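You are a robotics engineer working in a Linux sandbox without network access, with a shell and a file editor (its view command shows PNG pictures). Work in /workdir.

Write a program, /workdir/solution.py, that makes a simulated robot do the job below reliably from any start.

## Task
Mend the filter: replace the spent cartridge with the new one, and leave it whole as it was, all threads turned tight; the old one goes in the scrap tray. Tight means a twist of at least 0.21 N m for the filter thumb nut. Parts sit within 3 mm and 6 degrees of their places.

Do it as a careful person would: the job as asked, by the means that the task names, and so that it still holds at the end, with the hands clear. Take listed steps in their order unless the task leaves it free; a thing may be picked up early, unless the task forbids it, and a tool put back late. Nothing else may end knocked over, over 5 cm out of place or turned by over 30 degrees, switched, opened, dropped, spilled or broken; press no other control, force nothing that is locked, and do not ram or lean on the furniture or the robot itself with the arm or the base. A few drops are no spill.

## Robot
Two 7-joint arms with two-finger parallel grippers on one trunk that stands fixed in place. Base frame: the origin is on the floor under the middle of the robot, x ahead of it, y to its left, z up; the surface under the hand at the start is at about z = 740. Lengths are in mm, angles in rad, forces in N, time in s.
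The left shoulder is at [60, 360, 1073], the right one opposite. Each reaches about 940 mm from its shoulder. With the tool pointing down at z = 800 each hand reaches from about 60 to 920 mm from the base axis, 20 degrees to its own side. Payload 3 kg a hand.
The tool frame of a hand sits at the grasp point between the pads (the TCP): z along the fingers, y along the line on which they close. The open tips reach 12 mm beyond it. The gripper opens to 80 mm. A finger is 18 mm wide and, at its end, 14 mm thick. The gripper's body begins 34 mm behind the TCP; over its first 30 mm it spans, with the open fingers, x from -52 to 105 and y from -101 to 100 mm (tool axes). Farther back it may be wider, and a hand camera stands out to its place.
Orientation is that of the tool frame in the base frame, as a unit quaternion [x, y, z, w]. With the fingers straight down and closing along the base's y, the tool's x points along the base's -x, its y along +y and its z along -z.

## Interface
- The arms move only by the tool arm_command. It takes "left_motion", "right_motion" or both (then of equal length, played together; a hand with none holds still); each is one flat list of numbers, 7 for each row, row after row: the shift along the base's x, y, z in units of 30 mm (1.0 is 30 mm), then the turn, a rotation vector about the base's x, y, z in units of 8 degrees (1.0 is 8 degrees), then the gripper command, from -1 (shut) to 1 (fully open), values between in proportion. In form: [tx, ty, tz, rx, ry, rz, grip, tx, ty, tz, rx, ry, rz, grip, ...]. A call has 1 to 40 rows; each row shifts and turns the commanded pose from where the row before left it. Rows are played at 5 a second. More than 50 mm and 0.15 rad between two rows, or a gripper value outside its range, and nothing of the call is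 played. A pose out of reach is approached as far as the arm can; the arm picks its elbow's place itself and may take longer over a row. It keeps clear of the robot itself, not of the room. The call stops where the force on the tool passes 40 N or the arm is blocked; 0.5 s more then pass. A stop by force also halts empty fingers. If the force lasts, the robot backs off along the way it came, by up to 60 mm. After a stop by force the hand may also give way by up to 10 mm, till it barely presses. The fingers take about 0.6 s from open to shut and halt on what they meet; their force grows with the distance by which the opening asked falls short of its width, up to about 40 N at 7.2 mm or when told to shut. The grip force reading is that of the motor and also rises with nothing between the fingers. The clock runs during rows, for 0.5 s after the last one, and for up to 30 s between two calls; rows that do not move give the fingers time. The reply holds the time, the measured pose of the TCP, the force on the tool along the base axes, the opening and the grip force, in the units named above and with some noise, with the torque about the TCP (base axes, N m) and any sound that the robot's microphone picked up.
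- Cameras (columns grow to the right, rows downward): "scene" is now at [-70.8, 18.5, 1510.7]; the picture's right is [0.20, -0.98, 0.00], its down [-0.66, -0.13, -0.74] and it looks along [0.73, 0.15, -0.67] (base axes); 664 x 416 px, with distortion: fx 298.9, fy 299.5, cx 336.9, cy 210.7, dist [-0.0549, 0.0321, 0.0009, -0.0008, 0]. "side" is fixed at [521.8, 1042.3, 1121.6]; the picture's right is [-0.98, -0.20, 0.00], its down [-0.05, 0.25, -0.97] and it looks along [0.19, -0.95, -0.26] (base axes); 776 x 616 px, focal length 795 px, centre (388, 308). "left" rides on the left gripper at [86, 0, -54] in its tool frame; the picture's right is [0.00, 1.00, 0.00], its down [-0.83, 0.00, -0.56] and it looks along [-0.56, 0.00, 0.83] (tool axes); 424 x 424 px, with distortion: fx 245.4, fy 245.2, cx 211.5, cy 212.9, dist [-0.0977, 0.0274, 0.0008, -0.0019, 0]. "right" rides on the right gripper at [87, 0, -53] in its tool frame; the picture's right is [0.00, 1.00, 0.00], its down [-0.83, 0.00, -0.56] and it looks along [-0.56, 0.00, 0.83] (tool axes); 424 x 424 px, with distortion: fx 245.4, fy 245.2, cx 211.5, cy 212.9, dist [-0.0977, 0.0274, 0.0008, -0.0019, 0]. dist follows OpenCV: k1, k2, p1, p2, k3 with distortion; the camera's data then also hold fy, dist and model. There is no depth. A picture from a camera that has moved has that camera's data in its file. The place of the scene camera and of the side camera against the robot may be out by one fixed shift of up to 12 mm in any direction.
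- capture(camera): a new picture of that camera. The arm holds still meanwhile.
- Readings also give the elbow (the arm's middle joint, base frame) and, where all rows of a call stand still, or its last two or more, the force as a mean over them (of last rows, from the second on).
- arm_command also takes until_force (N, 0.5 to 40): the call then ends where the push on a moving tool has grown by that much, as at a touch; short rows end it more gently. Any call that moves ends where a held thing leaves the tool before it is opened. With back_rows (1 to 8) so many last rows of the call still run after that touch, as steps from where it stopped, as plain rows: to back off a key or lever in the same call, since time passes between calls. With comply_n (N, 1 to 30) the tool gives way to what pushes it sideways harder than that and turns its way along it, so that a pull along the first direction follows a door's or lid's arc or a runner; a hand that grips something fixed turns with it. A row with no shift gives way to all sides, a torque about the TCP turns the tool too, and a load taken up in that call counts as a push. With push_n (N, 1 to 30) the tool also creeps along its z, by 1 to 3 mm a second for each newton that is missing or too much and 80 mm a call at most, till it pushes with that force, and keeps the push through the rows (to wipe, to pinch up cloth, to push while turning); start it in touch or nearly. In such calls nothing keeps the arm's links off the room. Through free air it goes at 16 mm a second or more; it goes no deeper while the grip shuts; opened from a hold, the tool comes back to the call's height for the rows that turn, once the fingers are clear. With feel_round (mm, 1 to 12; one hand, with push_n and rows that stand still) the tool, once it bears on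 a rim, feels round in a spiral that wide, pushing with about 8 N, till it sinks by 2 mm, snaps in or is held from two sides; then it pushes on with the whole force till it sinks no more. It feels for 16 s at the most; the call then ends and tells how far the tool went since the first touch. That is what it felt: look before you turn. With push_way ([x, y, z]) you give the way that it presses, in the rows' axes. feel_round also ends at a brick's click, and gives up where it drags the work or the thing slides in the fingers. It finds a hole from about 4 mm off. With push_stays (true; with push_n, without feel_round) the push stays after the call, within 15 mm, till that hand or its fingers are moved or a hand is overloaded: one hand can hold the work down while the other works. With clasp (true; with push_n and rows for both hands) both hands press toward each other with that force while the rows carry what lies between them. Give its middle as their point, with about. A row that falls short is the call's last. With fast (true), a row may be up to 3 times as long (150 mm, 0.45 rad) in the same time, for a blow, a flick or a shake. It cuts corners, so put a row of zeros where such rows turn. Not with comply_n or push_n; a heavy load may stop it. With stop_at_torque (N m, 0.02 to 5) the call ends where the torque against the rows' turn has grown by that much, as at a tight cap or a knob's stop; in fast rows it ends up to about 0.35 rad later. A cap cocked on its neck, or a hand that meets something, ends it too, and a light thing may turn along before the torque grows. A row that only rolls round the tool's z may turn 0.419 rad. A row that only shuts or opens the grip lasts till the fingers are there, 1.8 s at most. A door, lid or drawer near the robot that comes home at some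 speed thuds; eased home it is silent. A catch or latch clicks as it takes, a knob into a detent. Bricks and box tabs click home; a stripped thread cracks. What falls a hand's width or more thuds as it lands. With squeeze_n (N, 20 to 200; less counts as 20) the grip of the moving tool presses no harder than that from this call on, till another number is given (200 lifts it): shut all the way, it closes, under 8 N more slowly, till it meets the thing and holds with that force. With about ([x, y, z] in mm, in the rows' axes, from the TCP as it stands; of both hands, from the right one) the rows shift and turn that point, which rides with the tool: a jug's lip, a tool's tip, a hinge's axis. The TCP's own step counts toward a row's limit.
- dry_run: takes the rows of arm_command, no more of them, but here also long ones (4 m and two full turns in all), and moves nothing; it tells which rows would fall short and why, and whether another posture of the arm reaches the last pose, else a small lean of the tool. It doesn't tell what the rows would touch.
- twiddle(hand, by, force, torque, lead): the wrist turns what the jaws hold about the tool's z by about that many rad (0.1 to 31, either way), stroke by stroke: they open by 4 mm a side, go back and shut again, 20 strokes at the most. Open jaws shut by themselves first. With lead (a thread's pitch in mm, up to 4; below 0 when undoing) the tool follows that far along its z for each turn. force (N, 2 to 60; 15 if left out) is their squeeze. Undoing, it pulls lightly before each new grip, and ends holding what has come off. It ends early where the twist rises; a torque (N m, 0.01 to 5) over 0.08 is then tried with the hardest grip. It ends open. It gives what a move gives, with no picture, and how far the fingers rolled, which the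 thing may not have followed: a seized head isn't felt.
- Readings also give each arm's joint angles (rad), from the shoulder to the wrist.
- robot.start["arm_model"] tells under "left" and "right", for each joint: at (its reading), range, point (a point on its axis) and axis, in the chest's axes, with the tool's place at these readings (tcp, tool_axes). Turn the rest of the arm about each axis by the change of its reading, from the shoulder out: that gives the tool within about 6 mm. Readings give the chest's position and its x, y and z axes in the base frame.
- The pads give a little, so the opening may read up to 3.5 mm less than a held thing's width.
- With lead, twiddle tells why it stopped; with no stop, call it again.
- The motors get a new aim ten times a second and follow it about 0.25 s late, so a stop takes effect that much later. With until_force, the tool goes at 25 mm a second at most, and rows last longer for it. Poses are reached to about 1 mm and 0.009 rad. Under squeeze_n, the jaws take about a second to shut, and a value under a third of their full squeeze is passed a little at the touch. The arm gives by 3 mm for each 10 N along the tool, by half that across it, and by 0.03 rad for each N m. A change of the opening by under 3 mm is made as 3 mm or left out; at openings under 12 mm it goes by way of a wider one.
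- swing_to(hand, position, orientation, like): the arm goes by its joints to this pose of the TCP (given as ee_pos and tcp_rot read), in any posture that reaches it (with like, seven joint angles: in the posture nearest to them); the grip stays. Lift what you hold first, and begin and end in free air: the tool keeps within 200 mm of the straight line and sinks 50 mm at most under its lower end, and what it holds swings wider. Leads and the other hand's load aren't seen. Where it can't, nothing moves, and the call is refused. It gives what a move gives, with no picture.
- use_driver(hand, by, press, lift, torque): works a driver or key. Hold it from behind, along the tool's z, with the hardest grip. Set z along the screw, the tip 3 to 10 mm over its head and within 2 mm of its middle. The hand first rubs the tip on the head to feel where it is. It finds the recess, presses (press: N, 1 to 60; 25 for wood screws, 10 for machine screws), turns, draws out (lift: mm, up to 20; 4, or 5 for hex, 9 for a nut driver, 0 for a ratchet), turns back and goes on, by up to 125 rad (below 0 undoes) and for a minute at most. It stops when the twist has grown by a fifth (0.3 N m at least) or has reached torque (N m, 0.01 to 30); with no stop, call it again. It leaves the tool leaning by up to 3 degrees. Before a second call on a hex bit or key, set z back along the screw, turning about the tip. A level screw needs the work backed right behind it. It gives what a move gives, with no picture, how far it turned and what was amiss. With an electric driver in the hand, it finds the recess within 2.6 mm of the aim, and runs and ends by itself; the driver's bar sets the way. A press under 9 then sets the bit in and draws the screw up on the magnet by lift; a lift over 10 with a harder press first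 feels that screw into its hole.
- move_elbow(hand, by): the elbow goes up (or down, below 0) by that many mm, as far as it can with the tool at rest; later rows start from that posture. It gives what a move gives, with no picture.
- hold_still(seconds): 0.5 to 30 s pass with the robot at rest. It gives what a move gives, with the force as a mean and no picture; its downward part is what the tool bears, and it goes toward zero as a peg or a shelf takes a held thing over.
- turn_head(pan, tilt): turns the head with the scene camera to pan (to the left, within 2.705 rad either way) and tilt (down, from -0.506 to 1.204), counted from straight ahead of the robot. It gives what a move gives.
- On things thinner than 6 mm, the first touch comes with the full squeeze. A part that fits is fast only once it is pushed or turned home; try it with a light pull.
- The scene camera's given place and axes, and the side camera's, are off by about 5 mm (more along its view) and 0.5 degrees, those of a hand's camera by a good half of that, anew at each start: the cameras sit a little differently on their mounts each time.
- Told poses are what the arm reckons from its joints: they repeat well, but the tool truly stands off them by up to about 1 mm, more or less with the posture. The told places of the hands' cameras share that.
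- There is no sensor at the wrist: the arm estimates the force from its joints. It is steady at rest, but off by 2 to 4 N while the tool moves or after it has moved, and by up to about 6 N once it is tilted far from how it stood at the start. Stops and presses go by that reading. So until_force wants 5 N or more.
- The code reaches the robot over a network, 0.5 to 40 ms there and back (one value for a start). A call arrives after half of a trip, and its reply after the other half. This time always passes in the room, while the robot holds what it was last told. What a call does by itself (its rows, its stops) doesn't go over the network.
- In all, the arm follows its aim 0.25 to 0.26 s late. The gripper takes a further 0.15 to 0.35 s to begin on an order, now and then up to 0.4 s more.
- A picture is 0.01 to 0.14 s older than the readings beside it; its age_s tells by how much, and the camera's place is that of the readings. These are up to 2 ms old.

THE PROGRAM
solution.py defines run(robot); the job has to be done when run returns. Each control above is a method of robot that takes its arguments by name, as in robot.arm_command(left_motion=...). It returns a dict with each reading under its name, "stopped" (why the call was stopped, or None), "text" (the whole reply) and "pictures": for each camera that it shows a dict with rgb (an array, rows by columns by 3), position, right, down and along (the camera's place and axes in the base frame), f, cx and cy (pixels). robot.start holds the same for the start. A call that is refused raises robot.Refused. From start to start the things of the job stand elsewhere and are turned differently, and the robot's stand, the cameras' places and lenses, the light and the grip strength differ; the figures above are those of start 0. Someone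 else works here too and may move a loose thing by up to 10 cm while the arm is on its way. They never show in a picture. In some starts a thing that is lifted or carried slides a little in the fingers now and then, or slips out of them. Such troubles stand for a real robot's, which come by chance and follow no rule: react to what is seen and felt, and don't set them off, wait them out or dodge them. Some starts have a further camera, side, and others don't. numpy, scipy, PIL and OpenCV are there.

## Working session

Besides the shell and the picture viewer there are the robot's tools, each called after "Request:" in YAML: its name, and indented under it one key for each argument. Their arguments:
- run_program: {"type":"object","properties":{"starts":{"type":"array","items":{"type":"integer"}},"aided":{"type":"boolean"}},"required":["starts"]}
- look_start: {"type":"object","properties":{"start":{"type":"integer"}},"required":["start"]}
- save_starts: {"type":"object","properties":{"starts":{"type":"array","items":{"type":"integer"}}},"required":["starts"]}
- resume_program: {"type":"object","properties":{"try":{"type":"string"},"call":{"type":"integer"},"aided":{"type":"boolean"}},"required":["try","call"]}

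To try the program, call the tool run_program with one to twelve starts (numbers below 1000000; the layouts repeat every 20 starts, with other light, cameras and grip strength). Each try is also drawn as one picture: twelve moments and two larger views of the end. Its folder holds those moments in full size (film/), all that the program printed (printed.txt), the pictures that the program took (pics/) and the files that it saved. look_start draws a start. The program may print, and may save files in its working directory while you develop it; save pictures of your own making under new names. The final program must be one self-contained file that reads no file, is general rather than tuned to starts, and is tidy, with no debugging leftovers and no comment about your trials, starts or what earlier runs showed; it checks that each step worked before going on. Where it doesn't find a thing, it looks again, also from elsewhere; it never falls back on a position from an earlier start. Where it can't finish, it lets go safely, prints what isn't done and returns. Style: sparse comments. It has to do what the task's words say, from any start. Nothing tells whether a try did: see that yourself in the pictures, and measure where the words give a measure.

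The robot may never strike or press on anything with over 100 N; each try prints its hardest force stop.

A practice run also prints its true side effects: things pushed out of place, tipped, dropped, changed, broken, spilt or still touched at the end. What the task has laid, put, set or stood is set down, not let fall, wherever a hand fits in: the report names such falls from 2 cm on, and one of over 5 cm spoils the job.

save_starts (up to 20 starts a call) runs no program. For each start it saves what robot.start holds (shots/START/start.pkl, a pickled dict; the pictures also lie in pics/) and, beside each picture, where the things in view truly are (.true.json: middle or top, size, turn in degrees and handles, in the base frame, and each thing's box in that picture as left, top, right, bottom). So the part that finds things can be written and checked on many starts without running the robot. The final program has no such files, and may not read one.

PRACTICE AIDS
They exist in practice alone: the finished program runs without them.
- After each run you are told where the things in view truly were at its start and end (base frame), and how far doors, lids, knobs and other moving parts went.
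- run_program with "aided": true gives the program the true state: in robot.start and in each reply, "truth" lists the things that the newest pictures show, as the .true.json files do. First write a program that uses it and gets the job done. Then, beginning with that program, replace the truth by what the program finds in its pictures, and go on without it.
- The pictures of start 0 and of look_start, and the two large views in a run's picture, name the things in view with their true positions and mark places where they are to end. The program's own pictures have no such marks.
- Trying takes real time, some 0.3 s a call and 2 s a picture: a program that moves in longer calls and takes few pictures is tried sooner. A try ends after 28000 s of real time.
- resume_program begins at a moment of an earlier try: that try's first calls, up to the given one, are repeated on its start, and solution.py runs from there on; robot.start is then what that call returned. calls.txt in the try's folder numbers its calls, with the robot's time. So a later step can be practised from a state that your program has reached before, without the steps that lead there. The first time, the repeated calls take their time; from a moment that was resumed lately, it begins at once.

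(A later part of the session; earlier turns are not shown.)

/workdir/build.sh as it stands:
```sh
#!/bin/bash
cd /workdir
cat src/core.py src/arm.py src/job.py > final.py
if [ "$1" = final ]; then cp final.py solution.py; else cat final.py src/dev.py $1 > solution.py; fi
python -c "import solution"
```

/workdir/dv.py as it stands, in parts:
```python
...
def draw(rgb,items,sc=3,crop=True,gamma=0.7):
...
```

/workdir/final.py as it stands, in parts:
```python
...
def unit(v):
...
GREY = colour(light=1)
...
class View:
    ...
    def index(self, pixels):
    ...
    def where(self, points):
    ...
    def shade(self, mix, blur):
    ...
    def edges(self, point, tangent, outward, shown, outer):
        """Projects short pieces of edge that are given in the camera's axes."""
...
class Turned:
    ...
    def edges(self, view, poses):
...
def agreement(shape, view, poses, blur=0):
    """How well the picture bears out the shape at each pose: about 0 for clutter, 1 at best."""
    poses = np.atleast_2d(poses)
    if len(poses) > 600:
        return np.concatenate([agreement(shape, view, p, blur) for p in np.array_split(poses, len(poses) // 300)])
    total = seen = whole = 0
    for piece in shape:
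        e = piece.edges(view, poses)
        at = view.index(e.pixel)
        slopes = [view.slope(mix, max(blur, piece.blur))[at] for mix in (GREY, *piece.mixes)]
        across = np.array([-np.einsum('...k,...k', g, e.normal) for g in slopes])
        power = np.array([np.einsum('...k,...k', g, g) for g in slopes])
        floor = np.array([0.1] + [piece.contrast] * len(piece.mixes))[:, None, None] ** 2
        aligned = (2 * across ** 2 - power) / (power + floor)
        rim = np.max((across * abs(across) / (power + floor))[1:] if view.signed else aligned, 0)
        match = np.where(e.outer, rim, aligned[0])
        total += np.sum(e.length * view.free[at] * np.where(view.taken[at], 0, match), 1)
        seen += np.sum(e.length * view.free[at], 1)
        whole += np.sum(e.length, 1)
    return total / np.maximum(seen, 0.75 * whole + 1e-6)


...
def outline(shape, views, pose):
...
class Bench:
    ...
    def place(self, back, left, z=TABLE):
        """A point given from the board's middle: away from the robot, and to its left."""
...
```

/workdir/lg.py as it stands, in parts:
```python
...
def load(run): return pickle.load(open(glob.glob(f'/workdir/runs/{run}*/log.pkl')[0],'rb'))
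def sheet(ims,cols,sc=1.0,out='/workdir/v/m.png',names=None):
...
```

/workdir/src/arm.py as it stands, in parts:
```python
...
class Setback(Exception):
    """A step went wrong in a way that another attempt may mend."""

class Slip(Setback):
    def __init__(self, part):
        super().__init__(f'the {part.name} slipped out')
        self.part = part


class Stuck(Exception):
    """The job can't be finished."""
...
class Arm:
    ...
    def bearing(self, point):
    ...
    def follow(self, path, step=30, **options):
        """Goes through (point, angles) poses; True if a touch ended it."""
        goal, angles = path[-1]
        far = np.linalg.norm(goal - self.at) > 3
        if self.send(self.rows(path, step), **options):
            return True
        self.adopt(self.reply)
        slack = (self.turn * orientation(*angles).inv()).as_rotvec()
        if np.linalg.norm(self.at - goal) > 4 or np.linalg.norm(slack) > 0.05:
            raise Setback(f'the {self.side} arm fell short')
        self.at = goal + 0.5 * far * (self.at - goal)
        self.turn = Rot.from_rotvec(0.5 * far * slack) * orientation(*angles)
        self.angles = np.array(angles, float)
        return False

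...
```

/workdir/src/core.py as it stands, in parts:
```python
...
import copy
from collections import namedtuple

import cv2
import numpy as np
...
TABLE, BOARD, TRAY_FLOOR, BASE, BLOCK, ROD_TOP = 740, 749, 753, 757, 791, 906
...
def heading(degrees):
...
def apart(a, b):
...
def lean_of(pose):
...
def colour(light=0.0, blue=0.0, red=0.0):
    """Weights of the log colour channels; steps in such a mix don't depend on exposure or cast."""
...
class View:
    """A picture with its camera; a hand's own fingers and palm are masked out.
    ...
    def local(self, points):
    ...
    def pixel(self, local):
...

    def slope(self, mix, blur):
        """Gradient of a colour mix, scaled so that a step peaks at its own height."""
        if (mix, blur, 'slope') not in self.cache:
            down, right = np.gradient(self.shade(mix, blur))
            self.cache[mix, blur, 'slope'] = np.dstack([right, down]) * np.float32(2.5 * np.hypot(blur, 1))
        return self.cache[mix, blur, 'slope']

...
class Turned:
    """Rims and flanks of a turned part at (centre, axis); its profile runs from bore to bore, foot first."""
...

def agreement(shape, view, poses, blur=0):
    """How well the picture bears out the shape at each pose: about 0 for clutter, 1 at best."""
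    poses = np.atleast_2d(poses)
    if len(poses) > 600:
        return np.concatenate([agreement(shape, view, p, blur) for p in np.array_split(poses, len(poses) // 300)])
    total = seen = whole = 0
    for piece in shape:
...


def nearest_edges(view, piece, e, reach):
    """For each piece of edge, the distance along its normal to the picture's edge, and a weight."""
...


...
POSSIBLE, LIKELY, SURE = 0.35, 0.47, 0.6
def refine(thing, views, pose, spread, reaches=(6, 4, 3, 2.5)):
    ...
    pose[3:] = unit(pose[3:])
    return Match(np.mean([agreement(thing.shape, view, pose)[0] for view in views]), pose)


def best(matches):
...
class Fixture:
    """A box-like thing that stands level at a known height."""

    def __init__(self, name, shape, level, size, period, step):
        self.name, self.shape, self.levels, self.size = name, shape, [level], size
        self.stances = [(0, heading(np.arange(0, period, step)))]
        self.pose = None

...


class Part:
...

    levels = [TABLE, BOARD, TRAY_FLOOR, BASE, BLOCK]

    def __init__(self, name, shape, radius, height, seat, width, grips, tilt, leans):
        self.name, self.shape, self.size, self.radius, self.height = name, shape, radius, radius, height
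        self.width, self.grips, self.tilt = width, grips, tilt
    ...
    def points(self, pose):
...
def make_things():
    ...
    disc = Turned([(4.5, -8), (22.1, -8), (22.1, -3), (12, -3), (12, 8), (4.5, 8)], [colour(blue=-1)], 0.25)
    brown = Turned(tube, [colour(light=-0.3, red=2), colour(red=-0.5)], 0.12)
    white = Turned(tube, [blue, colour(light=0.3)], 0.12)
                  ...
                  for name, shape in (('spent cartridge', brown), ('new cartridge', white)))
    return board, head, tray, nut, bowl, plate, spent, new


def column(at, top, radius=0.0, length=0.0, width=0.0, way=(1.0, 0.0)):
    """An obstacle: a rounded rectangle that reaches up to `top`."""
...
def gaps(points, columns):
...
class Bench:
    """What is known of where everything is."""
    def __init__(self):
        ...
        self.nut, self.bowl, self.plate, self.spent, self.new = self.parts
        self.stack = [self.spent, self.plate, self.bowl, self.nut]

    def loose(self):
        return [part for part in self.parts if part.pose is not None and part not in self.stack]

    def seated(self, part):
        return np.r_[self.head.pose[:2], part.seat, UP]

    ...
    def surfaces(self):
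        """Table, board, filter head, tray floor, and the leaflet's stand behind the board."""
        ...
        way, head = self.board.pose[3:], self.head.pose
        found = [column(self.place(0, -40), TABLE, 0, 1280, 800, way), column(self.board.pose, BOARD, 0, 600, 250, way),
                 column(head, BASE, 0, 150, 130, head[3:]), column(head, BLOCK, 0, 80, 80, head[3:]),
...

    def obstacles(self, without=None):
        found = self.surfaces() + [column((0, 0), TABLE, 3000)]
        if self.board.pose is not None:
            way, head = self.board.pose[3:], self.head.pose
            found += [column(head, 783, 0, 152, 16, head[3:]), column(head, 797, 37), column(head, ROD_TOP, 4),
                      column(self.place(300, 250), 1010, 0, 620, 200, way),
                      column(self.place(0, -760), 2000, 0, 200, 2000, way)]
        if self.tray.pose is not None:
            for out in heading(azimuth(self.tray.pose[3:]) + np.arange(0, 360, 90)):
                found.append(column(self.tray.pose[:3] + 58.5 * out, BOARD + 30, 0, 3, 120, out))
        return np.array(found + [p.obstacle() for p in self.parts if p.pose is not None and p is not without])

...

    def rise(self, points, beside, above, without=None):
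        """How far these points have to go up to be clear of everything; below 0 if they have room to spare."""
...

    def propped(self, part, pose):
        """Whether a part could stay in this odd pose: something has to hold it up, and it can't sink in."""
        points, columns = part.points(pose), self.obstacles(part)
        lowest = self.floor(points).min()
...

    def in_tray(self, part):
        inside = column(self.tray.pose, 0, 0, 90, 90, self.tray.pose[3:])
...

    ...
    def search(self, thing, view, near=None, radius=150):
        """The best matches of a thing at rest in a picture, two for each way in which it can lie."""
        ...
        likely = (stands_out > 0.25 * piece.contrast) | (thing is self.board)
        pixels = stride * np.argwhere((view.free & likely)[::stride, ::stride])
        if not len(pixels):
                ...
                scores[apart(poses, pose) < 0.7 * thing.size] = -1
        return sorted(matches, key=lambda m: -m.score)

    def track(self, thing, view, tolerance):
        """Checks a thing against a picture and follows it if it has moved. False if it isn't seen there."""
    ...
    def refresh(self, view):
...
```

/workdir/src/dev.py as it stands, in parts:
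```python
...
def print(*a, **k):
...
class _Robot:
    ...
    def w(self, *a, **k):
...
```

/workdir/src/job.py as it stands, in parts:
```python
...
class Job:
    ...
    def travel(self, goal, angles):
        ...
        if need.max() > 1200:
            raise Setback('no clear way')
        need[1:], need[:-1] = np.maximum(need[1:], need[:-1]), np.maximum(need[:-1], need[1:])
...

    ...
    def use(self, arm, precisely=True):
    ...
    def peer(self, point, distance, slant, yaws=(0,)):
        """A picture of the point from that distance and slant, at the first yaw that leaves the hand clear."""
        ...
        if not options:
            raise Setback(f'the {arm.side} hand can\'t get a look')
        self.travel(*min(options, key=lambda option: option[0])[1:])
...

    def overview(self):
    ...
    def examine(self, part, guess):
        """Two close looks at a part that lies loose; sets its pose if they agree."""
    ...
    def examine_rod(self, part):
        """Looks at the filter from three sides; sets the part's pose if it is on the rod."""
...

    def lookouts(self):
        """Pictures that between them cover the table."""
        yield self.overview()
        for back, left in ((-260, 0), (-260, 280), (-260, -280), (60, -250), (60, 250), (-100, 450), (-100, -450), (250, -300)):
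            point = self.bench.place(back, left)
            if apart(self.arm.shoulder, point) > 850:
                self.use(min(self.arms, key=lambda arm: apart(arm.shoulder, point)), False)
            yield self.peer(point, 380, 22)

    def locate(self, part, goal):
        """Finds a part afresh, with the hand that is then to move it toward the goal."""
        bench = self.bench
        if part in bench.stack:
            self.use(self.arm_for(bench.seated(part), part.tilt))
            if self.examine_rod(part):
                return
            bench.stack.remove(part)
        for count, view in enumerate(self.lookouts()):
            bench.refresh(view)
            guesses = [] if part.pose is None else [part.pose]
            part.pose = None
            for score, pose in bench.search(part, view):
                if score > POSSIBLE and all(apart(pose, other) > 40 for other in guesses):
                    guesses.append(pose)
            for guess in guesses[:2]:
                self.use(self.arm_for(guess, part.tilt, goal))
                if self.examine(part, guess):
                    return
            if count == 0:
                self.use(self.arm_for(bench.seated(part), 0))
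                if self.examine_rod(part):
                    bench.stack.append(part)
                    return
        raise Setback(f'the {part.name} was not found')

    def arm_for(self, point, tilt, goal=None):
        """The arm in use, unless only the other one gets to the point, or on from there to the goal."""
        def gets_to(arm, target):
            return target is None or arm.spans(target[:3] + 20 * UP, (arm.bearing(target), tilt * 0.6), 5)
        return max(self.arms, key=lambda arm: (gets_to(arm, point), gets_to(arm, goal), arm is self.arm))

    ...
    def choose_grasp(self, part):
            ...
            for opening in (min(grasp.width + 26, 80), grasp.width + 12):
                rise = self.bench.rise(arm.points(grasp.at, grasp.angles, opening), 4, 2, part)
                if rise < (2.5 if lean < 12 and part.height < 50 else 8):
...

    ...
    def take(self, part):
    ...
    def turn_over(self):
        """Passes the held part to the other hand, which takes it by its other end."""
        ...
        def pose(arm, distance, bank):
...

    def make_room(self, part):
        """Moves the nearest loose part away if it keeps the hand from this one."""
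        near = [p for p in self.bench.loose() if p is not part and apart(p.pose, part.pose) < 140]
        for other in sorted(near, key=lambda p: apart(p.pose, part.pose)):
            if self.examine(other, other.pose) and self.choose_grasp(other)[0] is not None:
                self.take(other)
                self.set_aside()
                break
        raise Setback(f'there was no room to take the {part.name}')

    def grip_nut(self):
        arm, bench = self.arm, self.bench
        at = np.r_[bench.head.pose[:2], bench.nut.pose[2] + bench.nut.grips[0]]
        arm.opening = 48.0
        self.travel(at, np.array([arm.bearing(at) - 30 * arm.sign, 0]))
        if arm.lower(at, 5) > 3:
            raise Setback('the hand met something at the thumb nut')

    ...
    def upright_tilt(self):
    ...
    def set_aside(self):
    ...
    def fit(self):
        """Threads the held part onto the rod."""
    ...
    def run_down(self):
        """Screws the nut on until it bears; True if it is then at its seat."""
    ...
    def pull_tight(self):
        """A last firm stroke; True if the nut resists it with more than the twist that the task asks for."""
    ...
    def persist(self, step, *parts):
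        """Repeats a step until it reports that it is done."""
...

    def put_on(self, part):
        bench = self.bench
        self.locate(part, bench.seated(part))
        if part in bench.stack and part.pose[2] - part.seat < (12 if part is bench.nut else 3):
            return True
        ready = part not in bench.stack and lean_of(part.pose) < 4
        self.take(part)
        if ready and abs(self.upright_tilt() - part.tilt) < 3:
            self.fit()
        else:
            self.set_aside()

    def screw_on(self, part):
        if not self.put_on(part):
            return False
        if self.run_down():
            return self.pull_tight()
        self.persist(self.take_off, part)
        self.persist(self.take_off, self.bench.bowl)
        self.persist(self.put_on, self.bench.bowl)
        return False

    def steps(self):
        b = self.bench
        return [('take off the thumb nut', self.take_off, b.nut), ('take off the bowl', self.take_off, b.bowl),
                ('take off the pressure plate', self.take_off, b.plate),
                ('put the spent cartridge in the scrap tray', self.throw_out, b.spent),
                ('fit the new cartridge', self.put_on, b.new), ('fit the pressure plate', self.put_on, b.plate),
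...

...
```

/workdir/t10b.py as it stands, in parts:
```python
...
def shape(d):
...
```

```bash
cd /workdir && cat > t24.py <<'E'
from dv import *
from core import *
import core
def bench_of(e):
    B=Bench()
    for t in (B.board,B.head,B.tray,*B.parts): t.pose=None if e['poses'][t.name] is None else e['poses'][t.name].copy()
    B.stack=[p for p in (B.spent,B.new,B.plate,B.bowl,B.nut) if p.name in e['stack']]
    return B
def view_of(e,signed=True): return View(e['pic'],np.zeros(6) if e['mount'] is None else e['mount'],e['w'],signed)
tube = [(5.5, -37.5), (20.8, -37.5), (20.8, 37.5), (5.5, 37.5)]
body = [(5.5, -33.5), (19.8, -33.5), (19.8, 33.5), (5.5, 33.5)]
V={'now':[Turned(tube,[colour(light=-0.3, red=2), colour(red=-0.5)],0.12)],
   'both':[Turned(tube,[colour(light=-0.3, red=2), colour(red=-0.5),colour(light=0.7),colour(light=-0.7)],0.12)],
   'light':[Turned(tube,[colour(light=-0.3, red=2), colour(red=-0.5),colour(light=0.7)],0.12)],
   }
if __name__=='__main__':
  S=[('016_start13',[37,38,39,40,41,47,48,49,50,51,54,55,56,64,65,66,71,72,73,74,79]),('013_start10',[21,22,23,24,36]),('013_start12',[24,25,26,27]),('013_start8',[21,22,23,39,44,47]),('016_start15',range(9,60,4))]
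  for run,idx in S:
    L=load(run)
    for i in idx:
        e=L[i]; c=np.array(e['all']['spent cartridge']['centre']); s=f"{run[4:]} {i} {e['tag'][:9]:9} "
        for k,sh in V.items():
            B=bench_of(e); B.spent.shape=sh; B.spent.pose=None; v=view_of(e)
            M=B.search(B.spent,v); t=best([m for m in M if np.linalg.norm(m.pose[:3]-c)<15]); f=best([m for m in M if apart(m.pose,c)>30])
            s+=f' | {k} {t.score:.2f} f {f.score:.2f}'+(f' {f.pose[:3].round()} {lean_of(f.pose):.0f}' if f.score>0.4 else '')
        print(s)
E
time python t24.py
```

```text
start13 37 overview   | now 0.52 f 0.32 | both 0.58 f 0.42 [725.  75. 828.] 0 | light 0.57 f 0.39
start13 38 examine:s  | now 0.43 f 0.37 | both 0.64 f 0.37 | light 0.60 f 0.37
start13 39 examine:s  | now 0.00 f 0.46 [683. 246. 774.] 90 | both 0.69 f 0.47 [771. 265. 770.] 90 | light 0.67 f 0.45 [769. 266. 770.] 90
start13 40 examine:s  | now 0.43 f 0.39 | both 0.62 f 0.43 [780. 131. 778.] 90 | light 0.59 f 0.37
start13 41 examine:s  | now 0.00 f 0.25 | both 0.00 f 0.41 [699. 245. 774.] 90 | light 0.00 f 0.41 [699. 245. 774.] 90
start13 47 lookouts   | now 0.00 f 0.43 [680. 266. 774.] 90 | both 0.00 f 0.49 [678. 266. 774.] 90 | light 0.00 f 0.49 [678. 266. 774.] 90
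start13 48 examine:s  | now 0.00 f 0.37 | both 0.50 f 0.56 [661. 353. 770.] 90 | light 0.00 f 0.55 [661. 353. 770.] 90
start13 49 examine:s  | now 0.00 f 0.29 | both 0.76 f 0.37 | light 0.00 f 0.37
start13 50 examine:s  | now 0.00 f 0.48 [668. 292. 774.] 90 | both 0.00 f 0.54 [668. 291. 774.] 90 | light 0.00 f 0.53 [668. 291. 774.] 90
start13 51 examine:s  | now 0.00 f 0.40 [682. 267. 774.] 90 | both 0.00 f 0.44 [683. 288. 774.] 90 | light 0.00 f 0.44 [683. 288. 774.] 90
start13 54 overview   | now 0.50 f 0.40 [704. 246. 774.] 90 | both 0.55 f 0.60 [817. 314. 770.] 90 | light 0.00 f 0.60 [817. 314. 770.] 90
start13 55 examine:s  | now 0.45 f 0.22 | both 0.64 f 0.47 [801. 273. 770.] 90 | light 0.62 f 0.47 [801. 273. 770.] 90
start13 56 examine:s  | now 0.00 f 0.46 [701. 248. 774.] 90 | both 0.67 f 0.46 [701. 248. 774.] 90 | light 0.65 f 0.46 [701. 248. 774.] 90
start13 64 lookouts   | now 0.44 f 0.31 | both 0.54 f 0.57 [722.  92. 812.] 90 | light 0.52 f 0.37
start13 65 examine:s  | now 0.46 f 0.32 | both 0.71 f 0.43 [779. 131. 778.] 90 | light 0.69 f 0.43 [800. 167. 770.] 90
start13 66 examine:s  | now 0.00 f 0.47 [702. 249. 774.] 90 | both 0.73 f 0.35 | light 0.72 f 0.33
start13 71 lookouts   | now 0.00 f 0.34 | both 0.73 f 0.59 [678. 680. 761.] 90 | light 0.69 f 0.54 [801. 345. 770.] 90
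start13 72 lookouts   | now 0.37 f 0.29 | both 0.46 f 0.45 [ 721. -191.  786.] 0 | light 0.00 f 0.47 [ 613. -171.  770.] 90
start13 73 examine:s  | now 0.42 f 0.17 | both 0.71 f 0.45 [779. 131. 778.] 90 | light 0.69 f 0.45 [787. 170. 778.] 90
start13 74 examine:s  | now 0.00 f 0.28 | both 0.72 f 0.28 | light 0.71 f 0.29
start13 79 lookouts   | now 0.00 f 0.56 [884. 168. 761.] 90 | both 0.00 f 0.68 [885. 149. 761.] 90 | light 0.00 f 0.55 [882. 149. 761.] 90
start10 21 overview   | now 0.51 f 0.46 [630. 250. 774.] 90 | both 0.58 f 0.53 [624. 234. 774.] 90 | light 0.52 f 0.51 [624. 234. 774.] 90
start10 22 examine:s  | now 0.75 f 0.61 [636. 202. 774.] 90 | both 0.85 f 0.62 [636. 202. 774.] 90 | light 0.81 f 0.62 [636. 202. 774.] 90
start10 23 examine:s  | now 0.67 f 0.55 [622. 226. 774.] 90 | both 0.71 f 0.59 [622. 226. 774.] 90 | light 0.66 f 0.55 [622. 226. 774.] 90
start10 24 overview   | now 0.53 f 0.47 [627. 252. 774.] 90 | both 0.58 f 0.44 [622. 233. 774.] 90 | light 0.53 f 0.44 [623. 233. 774.] 90
start10 36 overview   | now 0.52 f 0.50 [629. 250. 774.] 90 | both 0.59 f 0.71 [675.  64. 828.] 0 | light 0.52 f 0.71 [675.  64. 828.] 0
start12 24 overview   | now 0.48 f 0.50 [596.  76. 774.] 90 | both 0.64 f 0.59 [595.  76. 774.] 90 | light 0.50 f 0.59 [595.  76. 774.] 90
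start12 25 examine:s  | now 0.78 f 0.56 [644.  99. 774.] 90 | both 0.87 f 0.66 [567. 103. 774.] 90 | light 0.80 f 0.66 [567. 103. 774.] 90
start12 26 examine:s  | now 0.62 f 0.47 [585.  81. 774.] 90 | both 0.77 f 0.37 | light 0.62 f 0.32
start12 27 overview   | now 0.48 f 0.37 | both 0.71 f 0.52 [595.  76. 774.] 90 | light 0.47 f 0.54 [595.  76. 774.] 90
start8 21 overview   | now 0.53 f 0.41 [613. 245. 774.] 90 | both 0.66 f 0.54 [640. 189. 774.] 90 | light 0.54 f 0.54 [640. 189. 774.] 90
start8 22 examine:s  | now 0.77 f 0.49 [632. 271. 774.] 90 | both 0.85 f 0.49 [632. 271. 774.] 90 | light 0.78 f 0.50 [632. 271. 774.] 90
start8 23 examine:s  | now 0.66 f 0.52 [612. 217. 774.] 90 | both 0.74 f 0.52 [612. 217. 774.] 90 | light 0.66 f 0.51 [612. 217. 774.] 90
start8 39 overview   | now 0.51 f 0.46 [615. 247. 774.] 90 | both 0.67 f 0.52 [622. 199. 790.] 0 | light 0.51 f 0.59 [673.  48. 828.] 0
start8 44 overview   | now 0.52 f 0.49 [614. 212. 774.] 90 | both 0.73 f 0.54 [640. 189. 774.] 90 | light 0.52 f 0.61 [672.  48. 828.] 0
start8 47 overview   | now 0.55 f 0.38 | both 0.63 f 0.53 [641. 189. 774.] 90 | light 0.56 f 0.58 [673.  47. 828.] 0
start15 9 examine_r  | now 0.00 f 0.53 [582. 104. 774.] 90 | both 0.00 f 0.52 [673.  12. 794.] 0 | light 0.00 f 0.55 [563. 129. 774.] 90
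start15 13 examine:t  | now 0.00 f 0.41 [572. 132. 774.] 90 | both 0.00 f 0.58 [522. 131. 770.] 90 | light 0.00 f 0.58 [522. 131. 770.] 90
start15 17 confirm:b  | now 0.00 f 0.52 [579. 108. 774.] 90 | both 0.00 f 0.52 [579. 108. 774.] 90 | light 0.31 f 0.52 [579. 108. 774.] 90
start15 21 examine:t  | now 0.00 f 0.40 | both 0.00 f 0.49 [616. 112. 774.] 90 | light 0.00 f 0.49 [616. 112. 774.] 90
start15 25 examine:b  | now 0.38 f 0.45 [576. 111. 774.] 90 | both 0.60 f 0.49 [797.  18. 778.] 0 | light 0.60 f 0.46 [576. 111. 774.] 90
start15 29 examine:b  | now 0.46 f 0.52 [579. 106. 774.] 90 | both 0.58 f 0.54 [527. 131. 770.] 90 | light 0.62 f 0.54 [527. 131. 770.] 90
start15 33 overview   | now 0.30 f 0.32 | both 0.54 f 0.53 [526. 191. 770.] 90 | light 0.51 f 0.53 [526. 191. 770.] 90
start15 37 examine:b  | now 0.00 f 0.41 [575. 103. 774.] 90 | both 0.00 f 0.48 [604. -40. 778.] 90 | light 0.00 f 0.41 [575. 103. 774.] 90
start15 41 examine_r  | now 0.00 f 0.53 [578. 108. 774.] 90 | both 0.57 f 0.00 | light 0.53 f 0.53 [578. 108. 774.] 90
start15 45 examine_r  | now 0.45 f 0.40 [619. 113. 774.] 90 | both 0.67 f 0.49 [618.  -7. 828.] 0 | light 0.66 f 0.40 [619. 113. 774.] 90
start15 49 overview   | now 0.29 f 0.38 | both 0.60 f 0.45 [527. 132. 770.] 90 | light 0.58 f 0.47 [527. 132. 770.] 90
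start15 53 examine_r  | now 0.00 f 0.53 [561. 132. 774.] 90 | both 0.55 f 0.00 | light 0.53 f 0.51 [578. 108. 774.] 90
start15 57 examine:p  | now 0.22 f 0.41 [616. 106. 774.] 90 | both 0.65 f 0.51 [1029.   31.  778.] 0 | light 0.57 f 0.51 [1029.   31.  778.] 0
real	5m8.125s
user	4m59.309s
sys	0m8.025s
```

```bash
cd /workdir && cat > t25.py <<'E'
from t24 import *
from collections import defaultdict
NM={'thumb nut':'filter thumb nut','bowl':'filter bowl'}
R=defaultdict(list)
import os
for run in sorted(os.listdir('runs')):
    if run<'012' or not os.path.exists(f'runs/{run}/log.pkl'): continue
    L=pickle.load(open(f'runs/{run}/log.pkl','rb'))
    for i,e in enumerate(L[:130]):
        if e['hand']=='scene' or e['poses']['board'] is None or not e['truth']: continue
        if not e['tag'].split()[0].split(':')[0] in ('overview','examine','lookouts'): continue
        v=view_of(e); sh=[v.shade(m,1.2) for m in (colour(blue=1),colour(red=1),GREY)]
        ref=np.array([np.median(s[:270]) for s in sh])
        B=bench_of(e); now={t['name']:t for t in e['truth']}
        def samp(pts):
            at=v.where(np.atleast_2d(pts))
            if v.free[at].mean()<0.9: return None
            return np.array([np.median(s[at]) for s in sh])-ref
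        rng=np.random.default_rng(0); ball=unit(rng.normal(size=(60,3)))
        for P in B.parts:
            t=now.get(NM.get(P.name,P.name))
            if t and t['centre'][2]<800:
                x=samp(np.array(t['centre'])+ball*0.7*P.radius*[1,1,min(1,P.height/2/P.radius)])
                if x is not None: R[P.name].append(x)
        for k,p in (('tray',B.tray.pose[:3]+[30,30,4]),('table',B.place(-300,0)),('table2',B.place(-170,-250)),('board',B.place(80,-130,749)),('board2',B.place(-95,-80,749)),('base',B.head.pose[:3]+[-52,0,8])):
            x=samp(p+ball*[10,10,0])
            if x is not None: R[k].append(x)
for k,x in R.items():
    x=np.array(x); print(f'{k:16} n={len(x):4}',*[f"{n} {np.percentile(x[:,j],[0,2,50,98,100])}" for j,n in enumerate('BRL')])
E
time python t25.py
```

```text
thumb nut        n= 315 B [-0.25 -0.17  0.39  0.47  0.52] R [-0.17 -0.16 -0.11  0.07  0.1 ] L [-1.19 -1.04 -0.42  0.27  0.76]
bowl             n= 171 B [0.17 0.18 0.25 0.43 0.46] R [-0.17 -0.17 -0.1  -0.08 -0.08] L [-0.3  -0.29 -0.09  0.26  0.37]
pressure plate   n= 103 B [-0.97 -0.93 -0.6  -0.33 -0.32] R [0.01 0.02 0.05 0.08 0.09] L [-0.59 -0.43  0.01  0.22  0.23]
spent cartridge  n= 173 B [-0.33 -0.29 -0.13  0.03  0.04] R [0.01 0.01 0.13 0.27 0.29] L [-1.23 -1.21 -0.74 -0.16 -0.03]
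new cartridge    n= 108 B [0.25 0.27 0.38 0.51 0.51] R [-0.18 -0.18 -0.13 -0.08 -0.08] L [-0.25 -0.17  0.3   0.78  0.82]
tray             n= 213 B [-0.35 -0.34 -0.21  0.02  0.05] R [0.   0.06 0.54 0.89 0.94] L [-1.24 -1.13 -0.37 -0.19 -0.04]
table            n= 211 B [-0.15 -0.05  0.05  0.15  0.17] R [-0.04 -0.04 -0.02  0.01  0.04] L [-0.42 -0.29 -0.12  0.18  0.22]
table2           n= 229 B [-0.17 -0.13 -0.07 -0.01  0.02] R [-0.02 -0.01  0.01  0.05  0.05] L [-0.54 -0.36 -0.17  0.04  0.14]
board            n= 291 B [-0.06 -0.04  0.02  0.12  0.21] R [-0.1  -0.01  0.01  0.03  0.04] L [-0.18  0.02  0.31  0.55  0.71]
board2           n= 305 B [-0.09 -0.05  0.04  0.25  0.3 ] R [-0.11 -0.09  0.01  0.05  0.08] L [-0.47 -0.15  0.33  0.53  0.71]
base             n= 314 B [0.34 0.35 0.4  0.5  0.5 ] R [-0.18 -0.17 -0.13 -0.11 -0.1 ] L [-0.48 -0.18  0.26  0.68  0.73]
real	0m5.930s
user	0m5.338s
sys	0m0.643s
```

```bash
cd /workdir && grep -h "examine #" runs/016_start*/dev.txt | grep True | sed -E 's/\[ *([0-9]+)\] examine /\1 /; s/\[[^]]*\] lean/lean/' | awk '!s[$4 $5 $6 $7 $NF]++' | head -50
```

```text
247 #14 True thumb nut lean 0 az 0 err [-0.2 -0.3  0. ] true tilt 0
437 #33 True pressure plate lean 0 az 0 err [-0.4  0.3  0. ] true tilt 0
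503 #52 True spent cartridge lean 86 az 94 err [69.7 86.8 31.7] true tilt 90
1501 #295 True spent cartridge lean 90 az 100 err [ 0.2 -4.5  0. ] true tilt 90
275 #21 True bowl lean 90 az 77 err [-0.4  0.8  0. ] true tilt 90
364 #39 True bowl lean 0 az 0 err [-0.1 -0.  -0.5] true tilt 0
```

```bash
cd /workdir && python - <<'E'
import re
s=open('src/core.py').read()
s=s.replace('''    def slope(self, mix, blur):''','''    def within(self, limits, blur):
        """Where most pixels exceed the colour of the table by less than these limits."""
        shades = [(self.shade(mix, 1.2), limit) for mix, limit in limits]
        inside = np.all([shade < np.median(shade[:270]) + limit for shade, limit in shades], 0)
        return cv2.GaussianBlur(np.float32(inside), (0, 0), blur) > 0.7

    def slope(self, mix, blur):''')
s=s.replace('''    """A box-like thing that stands level at a known height."""

''','''    """A box-like thing that stands level at a known height."""

    limits = ()

''')
s=s.replace('''    levels = [TABLE, BOARD, TRAY_FLOOR, BASE, BLOCK]

''','''    levels = [TABLE, BOARD, TRAY_FLOOR, BASE, BLOCK]
    limits = ()

''')
s=s.replace('''    brown = Turned(tube, [colour(light=-0.3, red=2), colour(red=-0.5)], 0.12)''','''    brown = Turned(tube, [colour(light=-0.3, red=2), colour(red=-0.5), colour(light=0.7), colour(light=-0.7)], 0.12)''')
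s=s.replace('''    return board, head, tray, nut, bowl, plate, spent, new
''','''    spent.limits = (colour(red=1), 0.42), (blue, 0.2), (GREY, 0.2)
    return board, head, tray, nut, bowl, plate, spent, new
''')
s=s.replace("column(self.place(0, -40), TABLE, 0, 1280, 800, way)","column(self.place(0, -55), TABLE, 0, 1170, 800, way)")
s=s.replace('''    def obstacles(self, without=None):
        found = self.surfaces() + [column((0, 0), TABLE, 3000)]
''','''    def obstacles(self, without=()):
        """Everything that the hands must keep clear of; there is a wall to the right and clutter to the left."""
        found = self.surfaces() + [column((0, 0), TABLE, 3000)]
''')
s=s.replace('''                      column(self.place(300, 250), 1010, 0, 620, 200, way),
''','''                      column(self.place(300, 250), 1010, 0, 620, 200, way),
                      column(self.place(100, 900), 1010, 0, 520, 800, way),
''')
s=s.replace("if p.pose is not None and p is not without])","if p.pose is not None and p not in without])")
s=s.replace("def rise(self, points, beside, above, without=None):","def rise(self, points, beside, above, without=()):")
s=s.replace("points, columns = part.points(pose), self.obstacles(part)","points, columns = part.points(pose), self.obstacles([part])")
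s=s.replace('''    def in_tray(self, part):''','''    def has_room(self, thing, pose):
        """Whether a part could be there without reaching far into the filter or the tray's walls."""
        if thing not in self.parts or self.board.pose is None:
            return True
        thick = min(thing.radius, thing.height / 2)
        core = pose[:3] + np.outer([-1, 0, 1], pose[3:]) * (thing.height / 2 - thick)
        columns = self.obstacles([thing, *self.loose()])
        beside, above = np.maximum(gaps(core, columns), 0), np.maximum(core[:, 2:] - columns[:, -1], 0)
        return np.hypot(beside, above).min() > 0.4 * thick

    def in_tray(self, part):''')
s=s.replace('''        pixels = stride * np.argwhere(''','''        if thing.limits:
            likely &= view.within(thing.limits, size / 2.5)
        pixels = stride * np.argwhere(''')
s=s.replace('''        return sorted(matches, key=lambda m: -m.score)

    def track''','''        return sorted((m for m in matches if self.has_room(thing, m.pose)), key=lambda m: -m.score)

    def track''')
open('src/core.py','w').write(s)
s=open('src/job.py').read()
s=s.replace("4, 2, part)","4, 2, [part])")
open('src/job.py','w').write(s)
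E
cat > t26.py <<'E'
from t24 import *
S=[('016_start13',[37,38,39,40,41,47,48,49,50,51,54,55,56,64,65,66,71,72,73,74,79]),('013_start10',[21,22,23,24,36]),('013_start12',[24,25,26,27]),('013_start8',[21,22,23,39,44,47]),('016_start15',range(9,60,4))]
for run,idx in S:
    L=load(run); out=[]
    for i in idx:
        e=L[i]; c=np.array(e['all']['spent cartridge']['centre'])
        B=bench_of(e); B.spent.pose=None; v=view_of(e); px=v.pixel(v.local(c)); vis=c[2]<800 and 20<px[0]<404 and 20<px[1]<270
        M=B.search(B.spent,v); t=best([m for m in M if np.linalg.norm(m.pose[:3]-c)<15]); f=best([m for m in M if apart(m.pose,c)>30])
        out.append(f"{i}{e['tag'][0]}{'' if vis else '-'} {t.score:.2f}/{f.score:.2f}"+(f'@{f.pose[:3].round()}' if f.score>0.45 else ''))
    print(run,' | '.join(out))
E
time python t26.py
```

```text
016_start13 37o 0.58/0.54@[884. 136. 761.] | 38e 0.64/0.00 | 39e 0.69/0.23 | 40e 0.62/0.00 | 41e 0.68/0.29 | 47l 0.63/0.33 | 48e 0.50/0.42 | 49e 0.76/0.00 | 50e 0.51/0.38 | 51e 0.60/0.42 | 54o 0.55/0.53@[883. 135. 761.] | 55e 0.64/0.44 | 56e 0.67/0.20 | 64l 0.54/0.46@[874. 133. 761.] | 65e 0.71/0.42 | 66e 0.73/0.25 | 71l 0.73/0.38 | 72l- 0.46/0.39 | 73e 0.71/0.00 | 74e 0.72/0.27 | 79l- 0.00/0.68@[885. 149. 761.]
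013_start10 21o 0.58/0.00 | 22e 0.85/0.00 | 23e 0.71/0.00 | 24o 0.58/0.00 | 36o 0.59/0.46@[627. 222. 790.]
013_start12 24o 0.64/0.00 | 25e 0.87/0.00 | 26e 0.77/0.35 | 27o 0.71/0.00
013_start8 21o 0.66/0.44 | 22e 0.85/0.00 | 23e 0.74/0.36 | 39o 0.67/0.41 | 44o 0.73/0.55@[828. 128. 761.] | 47o 0.63/0.43
016_start15 9e- 0.00/0.00 | 13e- 0.00/0.35 | 17c- 0.00/0.38 | 21e- 0.00/0.36 | 25e- 0.00/0.44 | 29e- 0.00/0.00 | 33o- 0.00/0.00 | 37e- 0.00/0.36 | 41e- 0.00/0.00 | 45e- 0.00/0.00 | 49o- 0.00/0.00 | 53e- 0.00/0.00 | 57e- 0.00/0.00
real	1m14.844s
user	1m11.757s
sys	0m3.142s
```

```bash
cd /workdir && cat > t27.py <<'E'
from t24 import *
import scipy.linalg as sl
def weakest(shape,view,pose):
    M=np.zeros((2,2)); S=np.eye(2)*1e-6
    for piece in shape:
        e=piece.edges(view,pose[None]); at=view.index(e.pixel)
        slopes=[view.slope(mix,piece.blur)[at] for mix in (GREY,*piece.mixes)]
        across=np.array([-np.einsum('...k,...k',g,e.normal) for g in slopes]); power=np.array([np.einsum('...k,...k',g,g) for g in slopes])
        floor=np.array([0.1]+[piece.contrast]*len(piece.mixes))[:,None,None]**2
        aligned=(2*across**2-power)/(power+floor); rim=np.max((across*abs(across)/(power+floor))[1:],0)
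        m=np.where(view.taken[at],0,np.where(e.outer,rim,aligned[0]))[0]; w=(e.length*view.free[at])[0]; n=e.normal[0]
        M+=(n*(w*m)[:,None]).T@n; S+=(n*w[:,None]).T@n
    return sl.eigh(M,S)[0]
S=[('016_start13',[37,38,39,41,47,48,49,50,51,54,64,71,72,73,74,79,80,81]),('013_start10',[21,22,23,36]),('013_start8',[21,22,23,44])]
ims=[]
for run,idx in S:
    L=load(run); out=[]
    for i in idx:
        e=L[i]; c=np.array(e['all']['spent cartridge']['centre'])
        B=bench_of(e); B.spent.pose=None; v=view_of(e)
        M=B.search(B.spent,v); t=best([m for m in M if np.linalg.norm(m.pose[:3]-c)<15]); f=best([m for m in M if apart(m.pose,c)>30])
        s=f"{i}{e['tag'][0]}"
        if t.score: s+=f" T {t.score:.2f} {weakest(B.spent.shape,v,t.pose)[0]:.2f}"
        if f.score>0.4: s+=f" F {f.score:.2f} {weakest(B.spent.shape,v,f.pose)[0]:.2f}"
        if f.score>0.5: ims.append(draw(e['pic']['rgb'],outline(B.spent.shape,[v],f.pose),3))
        out.append(s)
    print(run,' | '.join(out))
sheet(ims,4)
E
time python t27.py
```

```text
016_start13 37o T 0.58 0.56 F 0.54 0.28 | 38e T 0.64 0.54 | 39e T 0.69 0.50 | 41e T 0.68 0.50 | 47l T 0.63 0.64 | 48e T 0.50 0.36 F 0.42 0.28 | 49e T 0.76 0.79 | 50e T 0.51 0.41 | 51e T 0.60 0.34 F 0.42 0.13 | 54o T 0.55 0.51 F 0.53 0.21 | 64l T 0.54 0.45 F 0.46 0.28 | 71l T 0.73 0.55 | 72l T 0.46 0.76 | 73e T 0.71 0.52 | 74e T 0.72 0.47 | 79l F 0.68 0.11 | 80e | 81l F 0.56 0.08
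013_start10 21o T 0.58 0.67 | 22e T 0.85 0.84 | 23e T 0.71 0.74 | 36o T 0.59 0.67 F 0.46 0.39
013_start8 21o T 0.66 0.61 F 0.44 0.41 | 22e T 0.85 0.83 | 23e T 0.74 0.77 | 44o T 0.73 0.75 F 0.55 0.03
real	0m39.893s
user	0m38.297s
sys	0m1.444s
```

View /workdir/v/m.png

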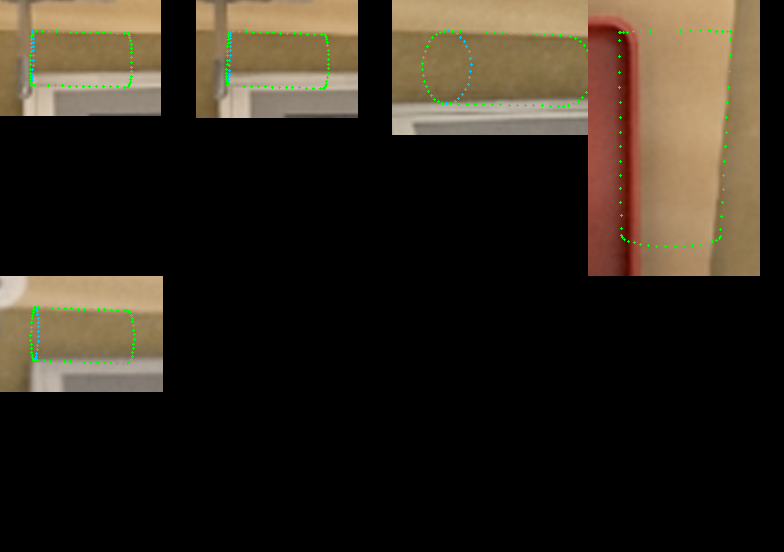

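```bash
cd /workdir && python - <<'E'
s=open('src/core.py').read()
a=s.index("    def within(self, limits, blur):"); b=s.index("    def slope(self, mix, blur):")
s=s[:a]+'''    def brown(self, blur):
        """Where most pixels are not much redder, bluer or lighter than the table."""
        shades = [(self.shade(mix, 1.2), limit) for mix, limit in ((colour(red=1), 0.42), (colour(blue=1), 0.2), (GREY, 0.2))]
        inside = np.all([shade < np.median(shade[:270]) + limit for shade, limit in shades], 0)
        return cv2.GaussianBlur(np.float32(inside), (0, 0), blur) > 0.7

'''+s[b:]
a=s.index("def agreement("); b=s.index("def nearest_edges(")
s=s[:a]+'''def support(piece, view, poses, blur=0):
    """A piece's edges at each pose, the length of each that is in the picture, and how well it is seen there."""
    e = piece.edges(view, poses)
    at = view.index(e.pixel)
    slopes = [view.slope(mix, max(blur, piece.blur))[at] for mix in (GREY, *piece.mixes)]
    across = np.array([-np.einsum('...k,...k', g, e.normal) for g in slopes])
    power = np.array([np.einsum('...k,...k', g, g) for g in slopes])
    floor = np.array([0.1] + [piece.contrast] * len(piece.mixes))[:, None, None] ** 2
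    aligned = (2 * across ** 2 - power) / (power + floor)
    rim = np.max((across * abs(across) / (power + floor))[1:] if view.signed else aligned, 0)
    return e, e.length * view.free[at], np.where(view.taken[at], 0, np.where(e.outer, rim, aligned[0]))


def agreement(shape, view, poses, blur=0):
    """How well the picture bears out the shape at each pose: about 0 for clutter, 1 at best."""
    poses = np.atleast_2d(poses)
    if len(poses) > 600:
        return np.concatenate([agreement(shape, view, p, blur) for p in np.array_split(poses, len(poses) // 300)])
    total = seen = whole = 0
    for piece in shape:
        e, shown, match = support(piece, view, poses, blur)
        total += np.sum(shown * match, 1)
        seen += np.sum(shown, 1)
        whole += np.sum(e.length, 1)
    return total / np.maximum(seen, 0.75 * whole + 1e-6)


def merit(thing, view, pose):
    """The agreement at one pose. A brown thing has to show all round, since any strip of table has two sides."""
    score = agreement(thing.shape, view, pose)[0]
    if not thing.brown:
        return score
    e, shown, match = support(thing.shape[0], view, pose[None])
    weights = shown[0, :, None] * (e.normal[0] @ heading(np.arange(0, 180, 7.5))[:, :2].T) ** 2
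    return min(score, np.min(match[0] @ weights / (weights.sum(0) + 1e-6)) + 0.15)


'''+s[b:]
s=s.replace("np.mean([agreement(thing.shape, view, pose)[0] for view in views]), pose)","np.mean([merit(thing, view, pose) for view in views]), pose)")
s=s.replace("    limits = ()\n","    brown = False\n")
s=s.replace("    spent.limits = (colour(red=1), 0.42), (blue, 0.2), (GREY, 0.2)\n","    spent.brown = True\n")
s=s.replace('''        if thing.limits:
            likely &= view.within(thing.limits, size / 2.5)''','''        if thing.brown:
            likely &= view.brown(size / 2.5)''')
open('src/core.py','w').write(s)

s=open('src/arm.py').read()
s=s.replace('''class Slip(Setback):''','''class OutOfReach(Setback):
    """The arm can't go where it was sent."""


class Slip(Setback):''')
s=s.replace("raise Setback(f'the {self.side} arm fell short')","raise OutOfReach(f'the {self.side} arm fell short')")
open('src/arm.py','w').write(s)

s=open('src/job.py').read()
s=s.replace("raise Setback('no clear way')","raise OutOfReach('there is no clear way')")
s=s.replace("raise Setback(f'the {arm.side} hand can\\'t get a look')","raise OutOfReach(f'the {arm.side} hand can\\'t get a look')")
a=s.index("    def lookouts(self):"); b=s.index("    def arm_for(")
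s=s[:a]+'''    def lookouts(self):
        """Pictures that between them cover the table, and cover it again from the side."""
        places = (-260, 0), (-260, 280), (-260, -280), (60, -250), (60, 250), (-100, 400), (-100, -430), (230, -300)
        for yaw in (0, 50):
            yield self.overview()
            for back, left in places:
                point = self.bench.place(back, left)
                if apart(self.arm.shoulder, point) > 850:
                    self.use(min(self.arms, key=lambda arm: apart(arm.shoulder, point)), False)
                with suppress(OutOfReach):
                    yield self.peer(point, 380, 22, [yaw * np.sign(self.arm.bearing(point)), 0])

    def locate(self, part, goal):
        """Finds a part afresh, with the hand that is then to move it toward the goal."""
        bench, refuted = self.bench, []
        if part in bench.stack:
            self.use(self.arm_for(bench.seated(part), part.tilt))
            if self.examine_rod(part):
                return
            bench.stack.remove(part)
        for count, view in enumerate(self.lookouts()):
            bench.refresh(view)
            guesses = [] if part.pose is None else [part.pose]
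            part.pose = None
            for score, pose in bench.search(part, view):
                tries = sum(apart(pose, other) < 40 for other in refuted + 2 * guesses)
                if score > POSSIBLE and tries < 2:
                    guesses.append(pose)
            for guess in guesses[:2]:
                self.use(self.arm_for(guess, part.tilt, goal))
                with suppress(OutOfReach):
                    if self.examine(part, guess):
                        return
                part.pose = None
                refuted.append(guess)
            if count == 0:
                self.use(self.arm_for(bench.seated(part), 0))
                if self.examine_rod(part):
                    bench.stack.append(part)
                    return
        raise Stuck(f'the {part.name} was not found')

'''+s[b:]
a=s.index("    def make_room(self, part):"); b=s.index("    def grip_nut(self):")
s=s[:a]+'''    def make_room(self, part):
        """Moves away what keeps the hand from this part: another loose one, or the top of the filter."""
        bench = self.bench
        near = [p for p in bench.loose() if p is not part and apart(p.pose, part.pose) < 140]
        for other in sorted(near, key=lambda p: apart(p.pose, part.pose)):
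            if self.examine(other, other.pose) and self.choose_grasp(other)[0] is not None:
                self.take(other)
                self.set_aside()
                break
        else:
            if bench.stack and part not in bench.stack and apart(part.pose, bench.head.pose) < 140:
                top = bench.stack[-1]
                self.persist(self.throw_out if top is bench.spent else self.take_off, top)
        raise Setback(f'there was no room to take the {part.name}')

'''+s[b:]
a=s.index("    def put_on(self, part):"); b=s.index("    def steps(self):")
s=s[:a]+'''    def put_on(self, part):
        bench = self.bench
        self.locate(part, bench.seated(part))
        if part in bench.stack and part.pose[2] - part.seat < (12 if part is bench.nut else 3):
            return True
        ready = part not in bench.stack and lean_of(part.pose) < 4
        missing = [p for p in bench.order[:bench.order.index(part)] if p not in bench.stack]
        if missing and ready and apart(part.pose, bench.head.pose) > 150:
            self.persist(self.put_on, missing[0])
            return False
        self.take(part)
        if ready and not missing and abs(self.upright_tilt() - part.tilt) < 3:
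            self.fit()
        else:
            self.set_aside()
        return False

    def screw_on(self, part):
        if not self.put_on(part):
            return False
        if self.run_down():
            return self.pull_tight()
        self.persist(self.take_off, part)
        self.persist(self.take_off, self.bench.bowl)
        return False

'''+s[b:]
open('src/job.py','w').write(s)
s=open('src/core.py').read()
s=s.replace("from collections import namedtuple\n","from collections import namedtuple\nfrom contextlib import suppress\n")
s=s.replace("        self.stack = [self.spent, self.plate, self.bowl, self.nut]\n","        self.stack = [self.spent, self.plate, self.bowl, self.nut]\n        self.order = [self.new, self.plate, self.bowl, self.nut]\n")
open('src/core.py','w').write(s)
E
./build.sh && time python t26.py
```

```text
016_start13 37o 0.58/0.43 | 38e 0.64/0.00 | 39e 0.65/0.23 | 40e 0.62/0.00 | 41e 0.65/0.29 | 47l 0.63/0.33 | 48e 0.50/0.42 | 49e 0.76/0.00 | 50e 0.51/0.38 | 51e 0.49/0.28 | 54o 0.55/0.36 | 55e 0.64/0.19 | 56e 0.63/0.20 | 64l 0.54/0.43 | 65e 0.70/0.16 | 66e 0.66/0.25 | 71l 0.70/0.38 | 72l- 0.46/0.39 | 73e 0.68/0.00 | 74e 0.64/0.27 | 79l- 0.00/0.28
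013_start10 21o 0.58/0.00 | 22e 0.85/0.00 | 23e 0.71/0.00 | 24o 0.58/0.00 | 36o 0.59/0.46@[627. 222. 790.]
013_start12 24o 0.59/0.00 | 25e 0.87/0.00 | 26e 0.77/0.35 | 27o 0.68/0.00
013_start8 21o 0.59/0.44 | 22e 0.85/0.00 | 23e 0.74/0.36 | 39o 0.66/0.41 | 44o 0.72/0.18 | 47o 0.59/0.43
016_start15 9e- 0.00/0.00 | 13e- 0.00/0.21 | 17c- 0.00/0.35 | 21e- 0.00/0.21 | 25e- 0.00/0.39 | 29e- 0.00/0.00 | 33o- 0.00/0.00 | 37e- 0.00/0.19 | 41e- 0.00/0.00 | 45e- 0.00/0.00 | 49o- 0.00/0.00 | 53e- 0.00/0.00 | 57e- 0.00/0.00
real	1m16.463s
user	1m12.869s
sys	0m3.055s
```

```bash
cd /workdir && python - <<'E'
s=open('src/job.py').read()
s=s.replace('''            if count == 0:
                self.use(''','''            if count == 0 and len(bench.stack) == len(bench.under(part)):
                self.use(''')
s=s.replace("[p for p in bench.order[:bench.order.index(part)] if p not in bench.stack]","[p for p in bench.under(part) if p not in bench.stack]")
open('src/job.py','w').write(s)
s=open('src/core.py').read()
s=s.replace("        self.order = [self.new, self.plate, self.bowl, self.nut]\n","")
s=s.replace('''    def seated(self, part):''','''    def under(self, part):
        """What lies under this part in the mended filter."""
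        order = [self.new, self.plate, self.bowl, self.nut]
        return order[:order.index(part)] if part in order else []

    def seated(self, part):''')
open('src/core.py','w').write(s)
E
cat > flip1.py <<'E'
_FLIP = {'thumb nut': 28.5, 'pressure plate': 44, 'bowl': 58}
_take0 = Job.take
def _take(self, part):
    _take0(self, part)
    if part.name in _FLIP:
        w = part.width; part.width = _FLIP.pop(part.name)
        try:
            self.turn_over()
            self.arm.hold[3:] *= -1
            self.set_aside()
        finally:
            part.width = w
        raise Setback('dev flip')
Job.take = _take
E
./build.sh flip1.py
```

```text
(no output)
```

Request:
run_program:
  starts: [17]
  aided: true

```text
start 17: the program ran to its end; ended at 636 s after 213 calls; force stops 0; side effects: none; picture: runs/017_start17/film.png
truly, at the start (base frame, mm): filter head middle [722.0, 124.0, 828.0], turned -92.0 degrees; new cartridge middle [557.0, -37.0, 786.0], turned 43.0 degrees; pressure plate middle [722.0, 124.0, 874.0], turned -92.0 degrees; filter bowl middle [722.0, 124.0, 840.0], turned -92.0 degrees; filter thumb nut middle [722.0, 124.0, 896.0], turned -92.0 degrees; spent cartridge middle [722.0, 124.0, 828.0], turned -92.0 degrees; scrap top [649.0, 311.0, 753.0], turned -93.0 degrees; scrap tray middle [649.0, 311.0, 764.0], turned -93.0 degrees
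truly, at the end (base frame, mm): filter head middle [722.0, 124.0, 828.0], turned -92.0 degrees; new cartridge middle [557.0, -37.0, 786.0], turned 43.0 degrees; pressure plate middle [723.0, 124.0, 874.0], turned -92.0 degrees; filter bowl middle [502.0, 136.0, 789.0], turned -178.0 degrees; filter thumb nut middle [419.0, 275.0, 748.0], turned 135.0 degrees; spent cartridge middle [723.0, 124.0, 828.0], turned -92.0 degrees; scrap top [649.0, 311.0, 753.0], turned -93.0 degrees
Setback: dev flip
Setback: dev flip
Stopped, because the bowl was not found. Not done: take off the bowl; take off the pressure plate; put the spent cartridge in the scrap tray; fit the new cartridge; fit the pressure plate; fit the bowl; screw the thumb nut tight; see that the spent cartridge is still in the tray
cpu 47 pics 61
```

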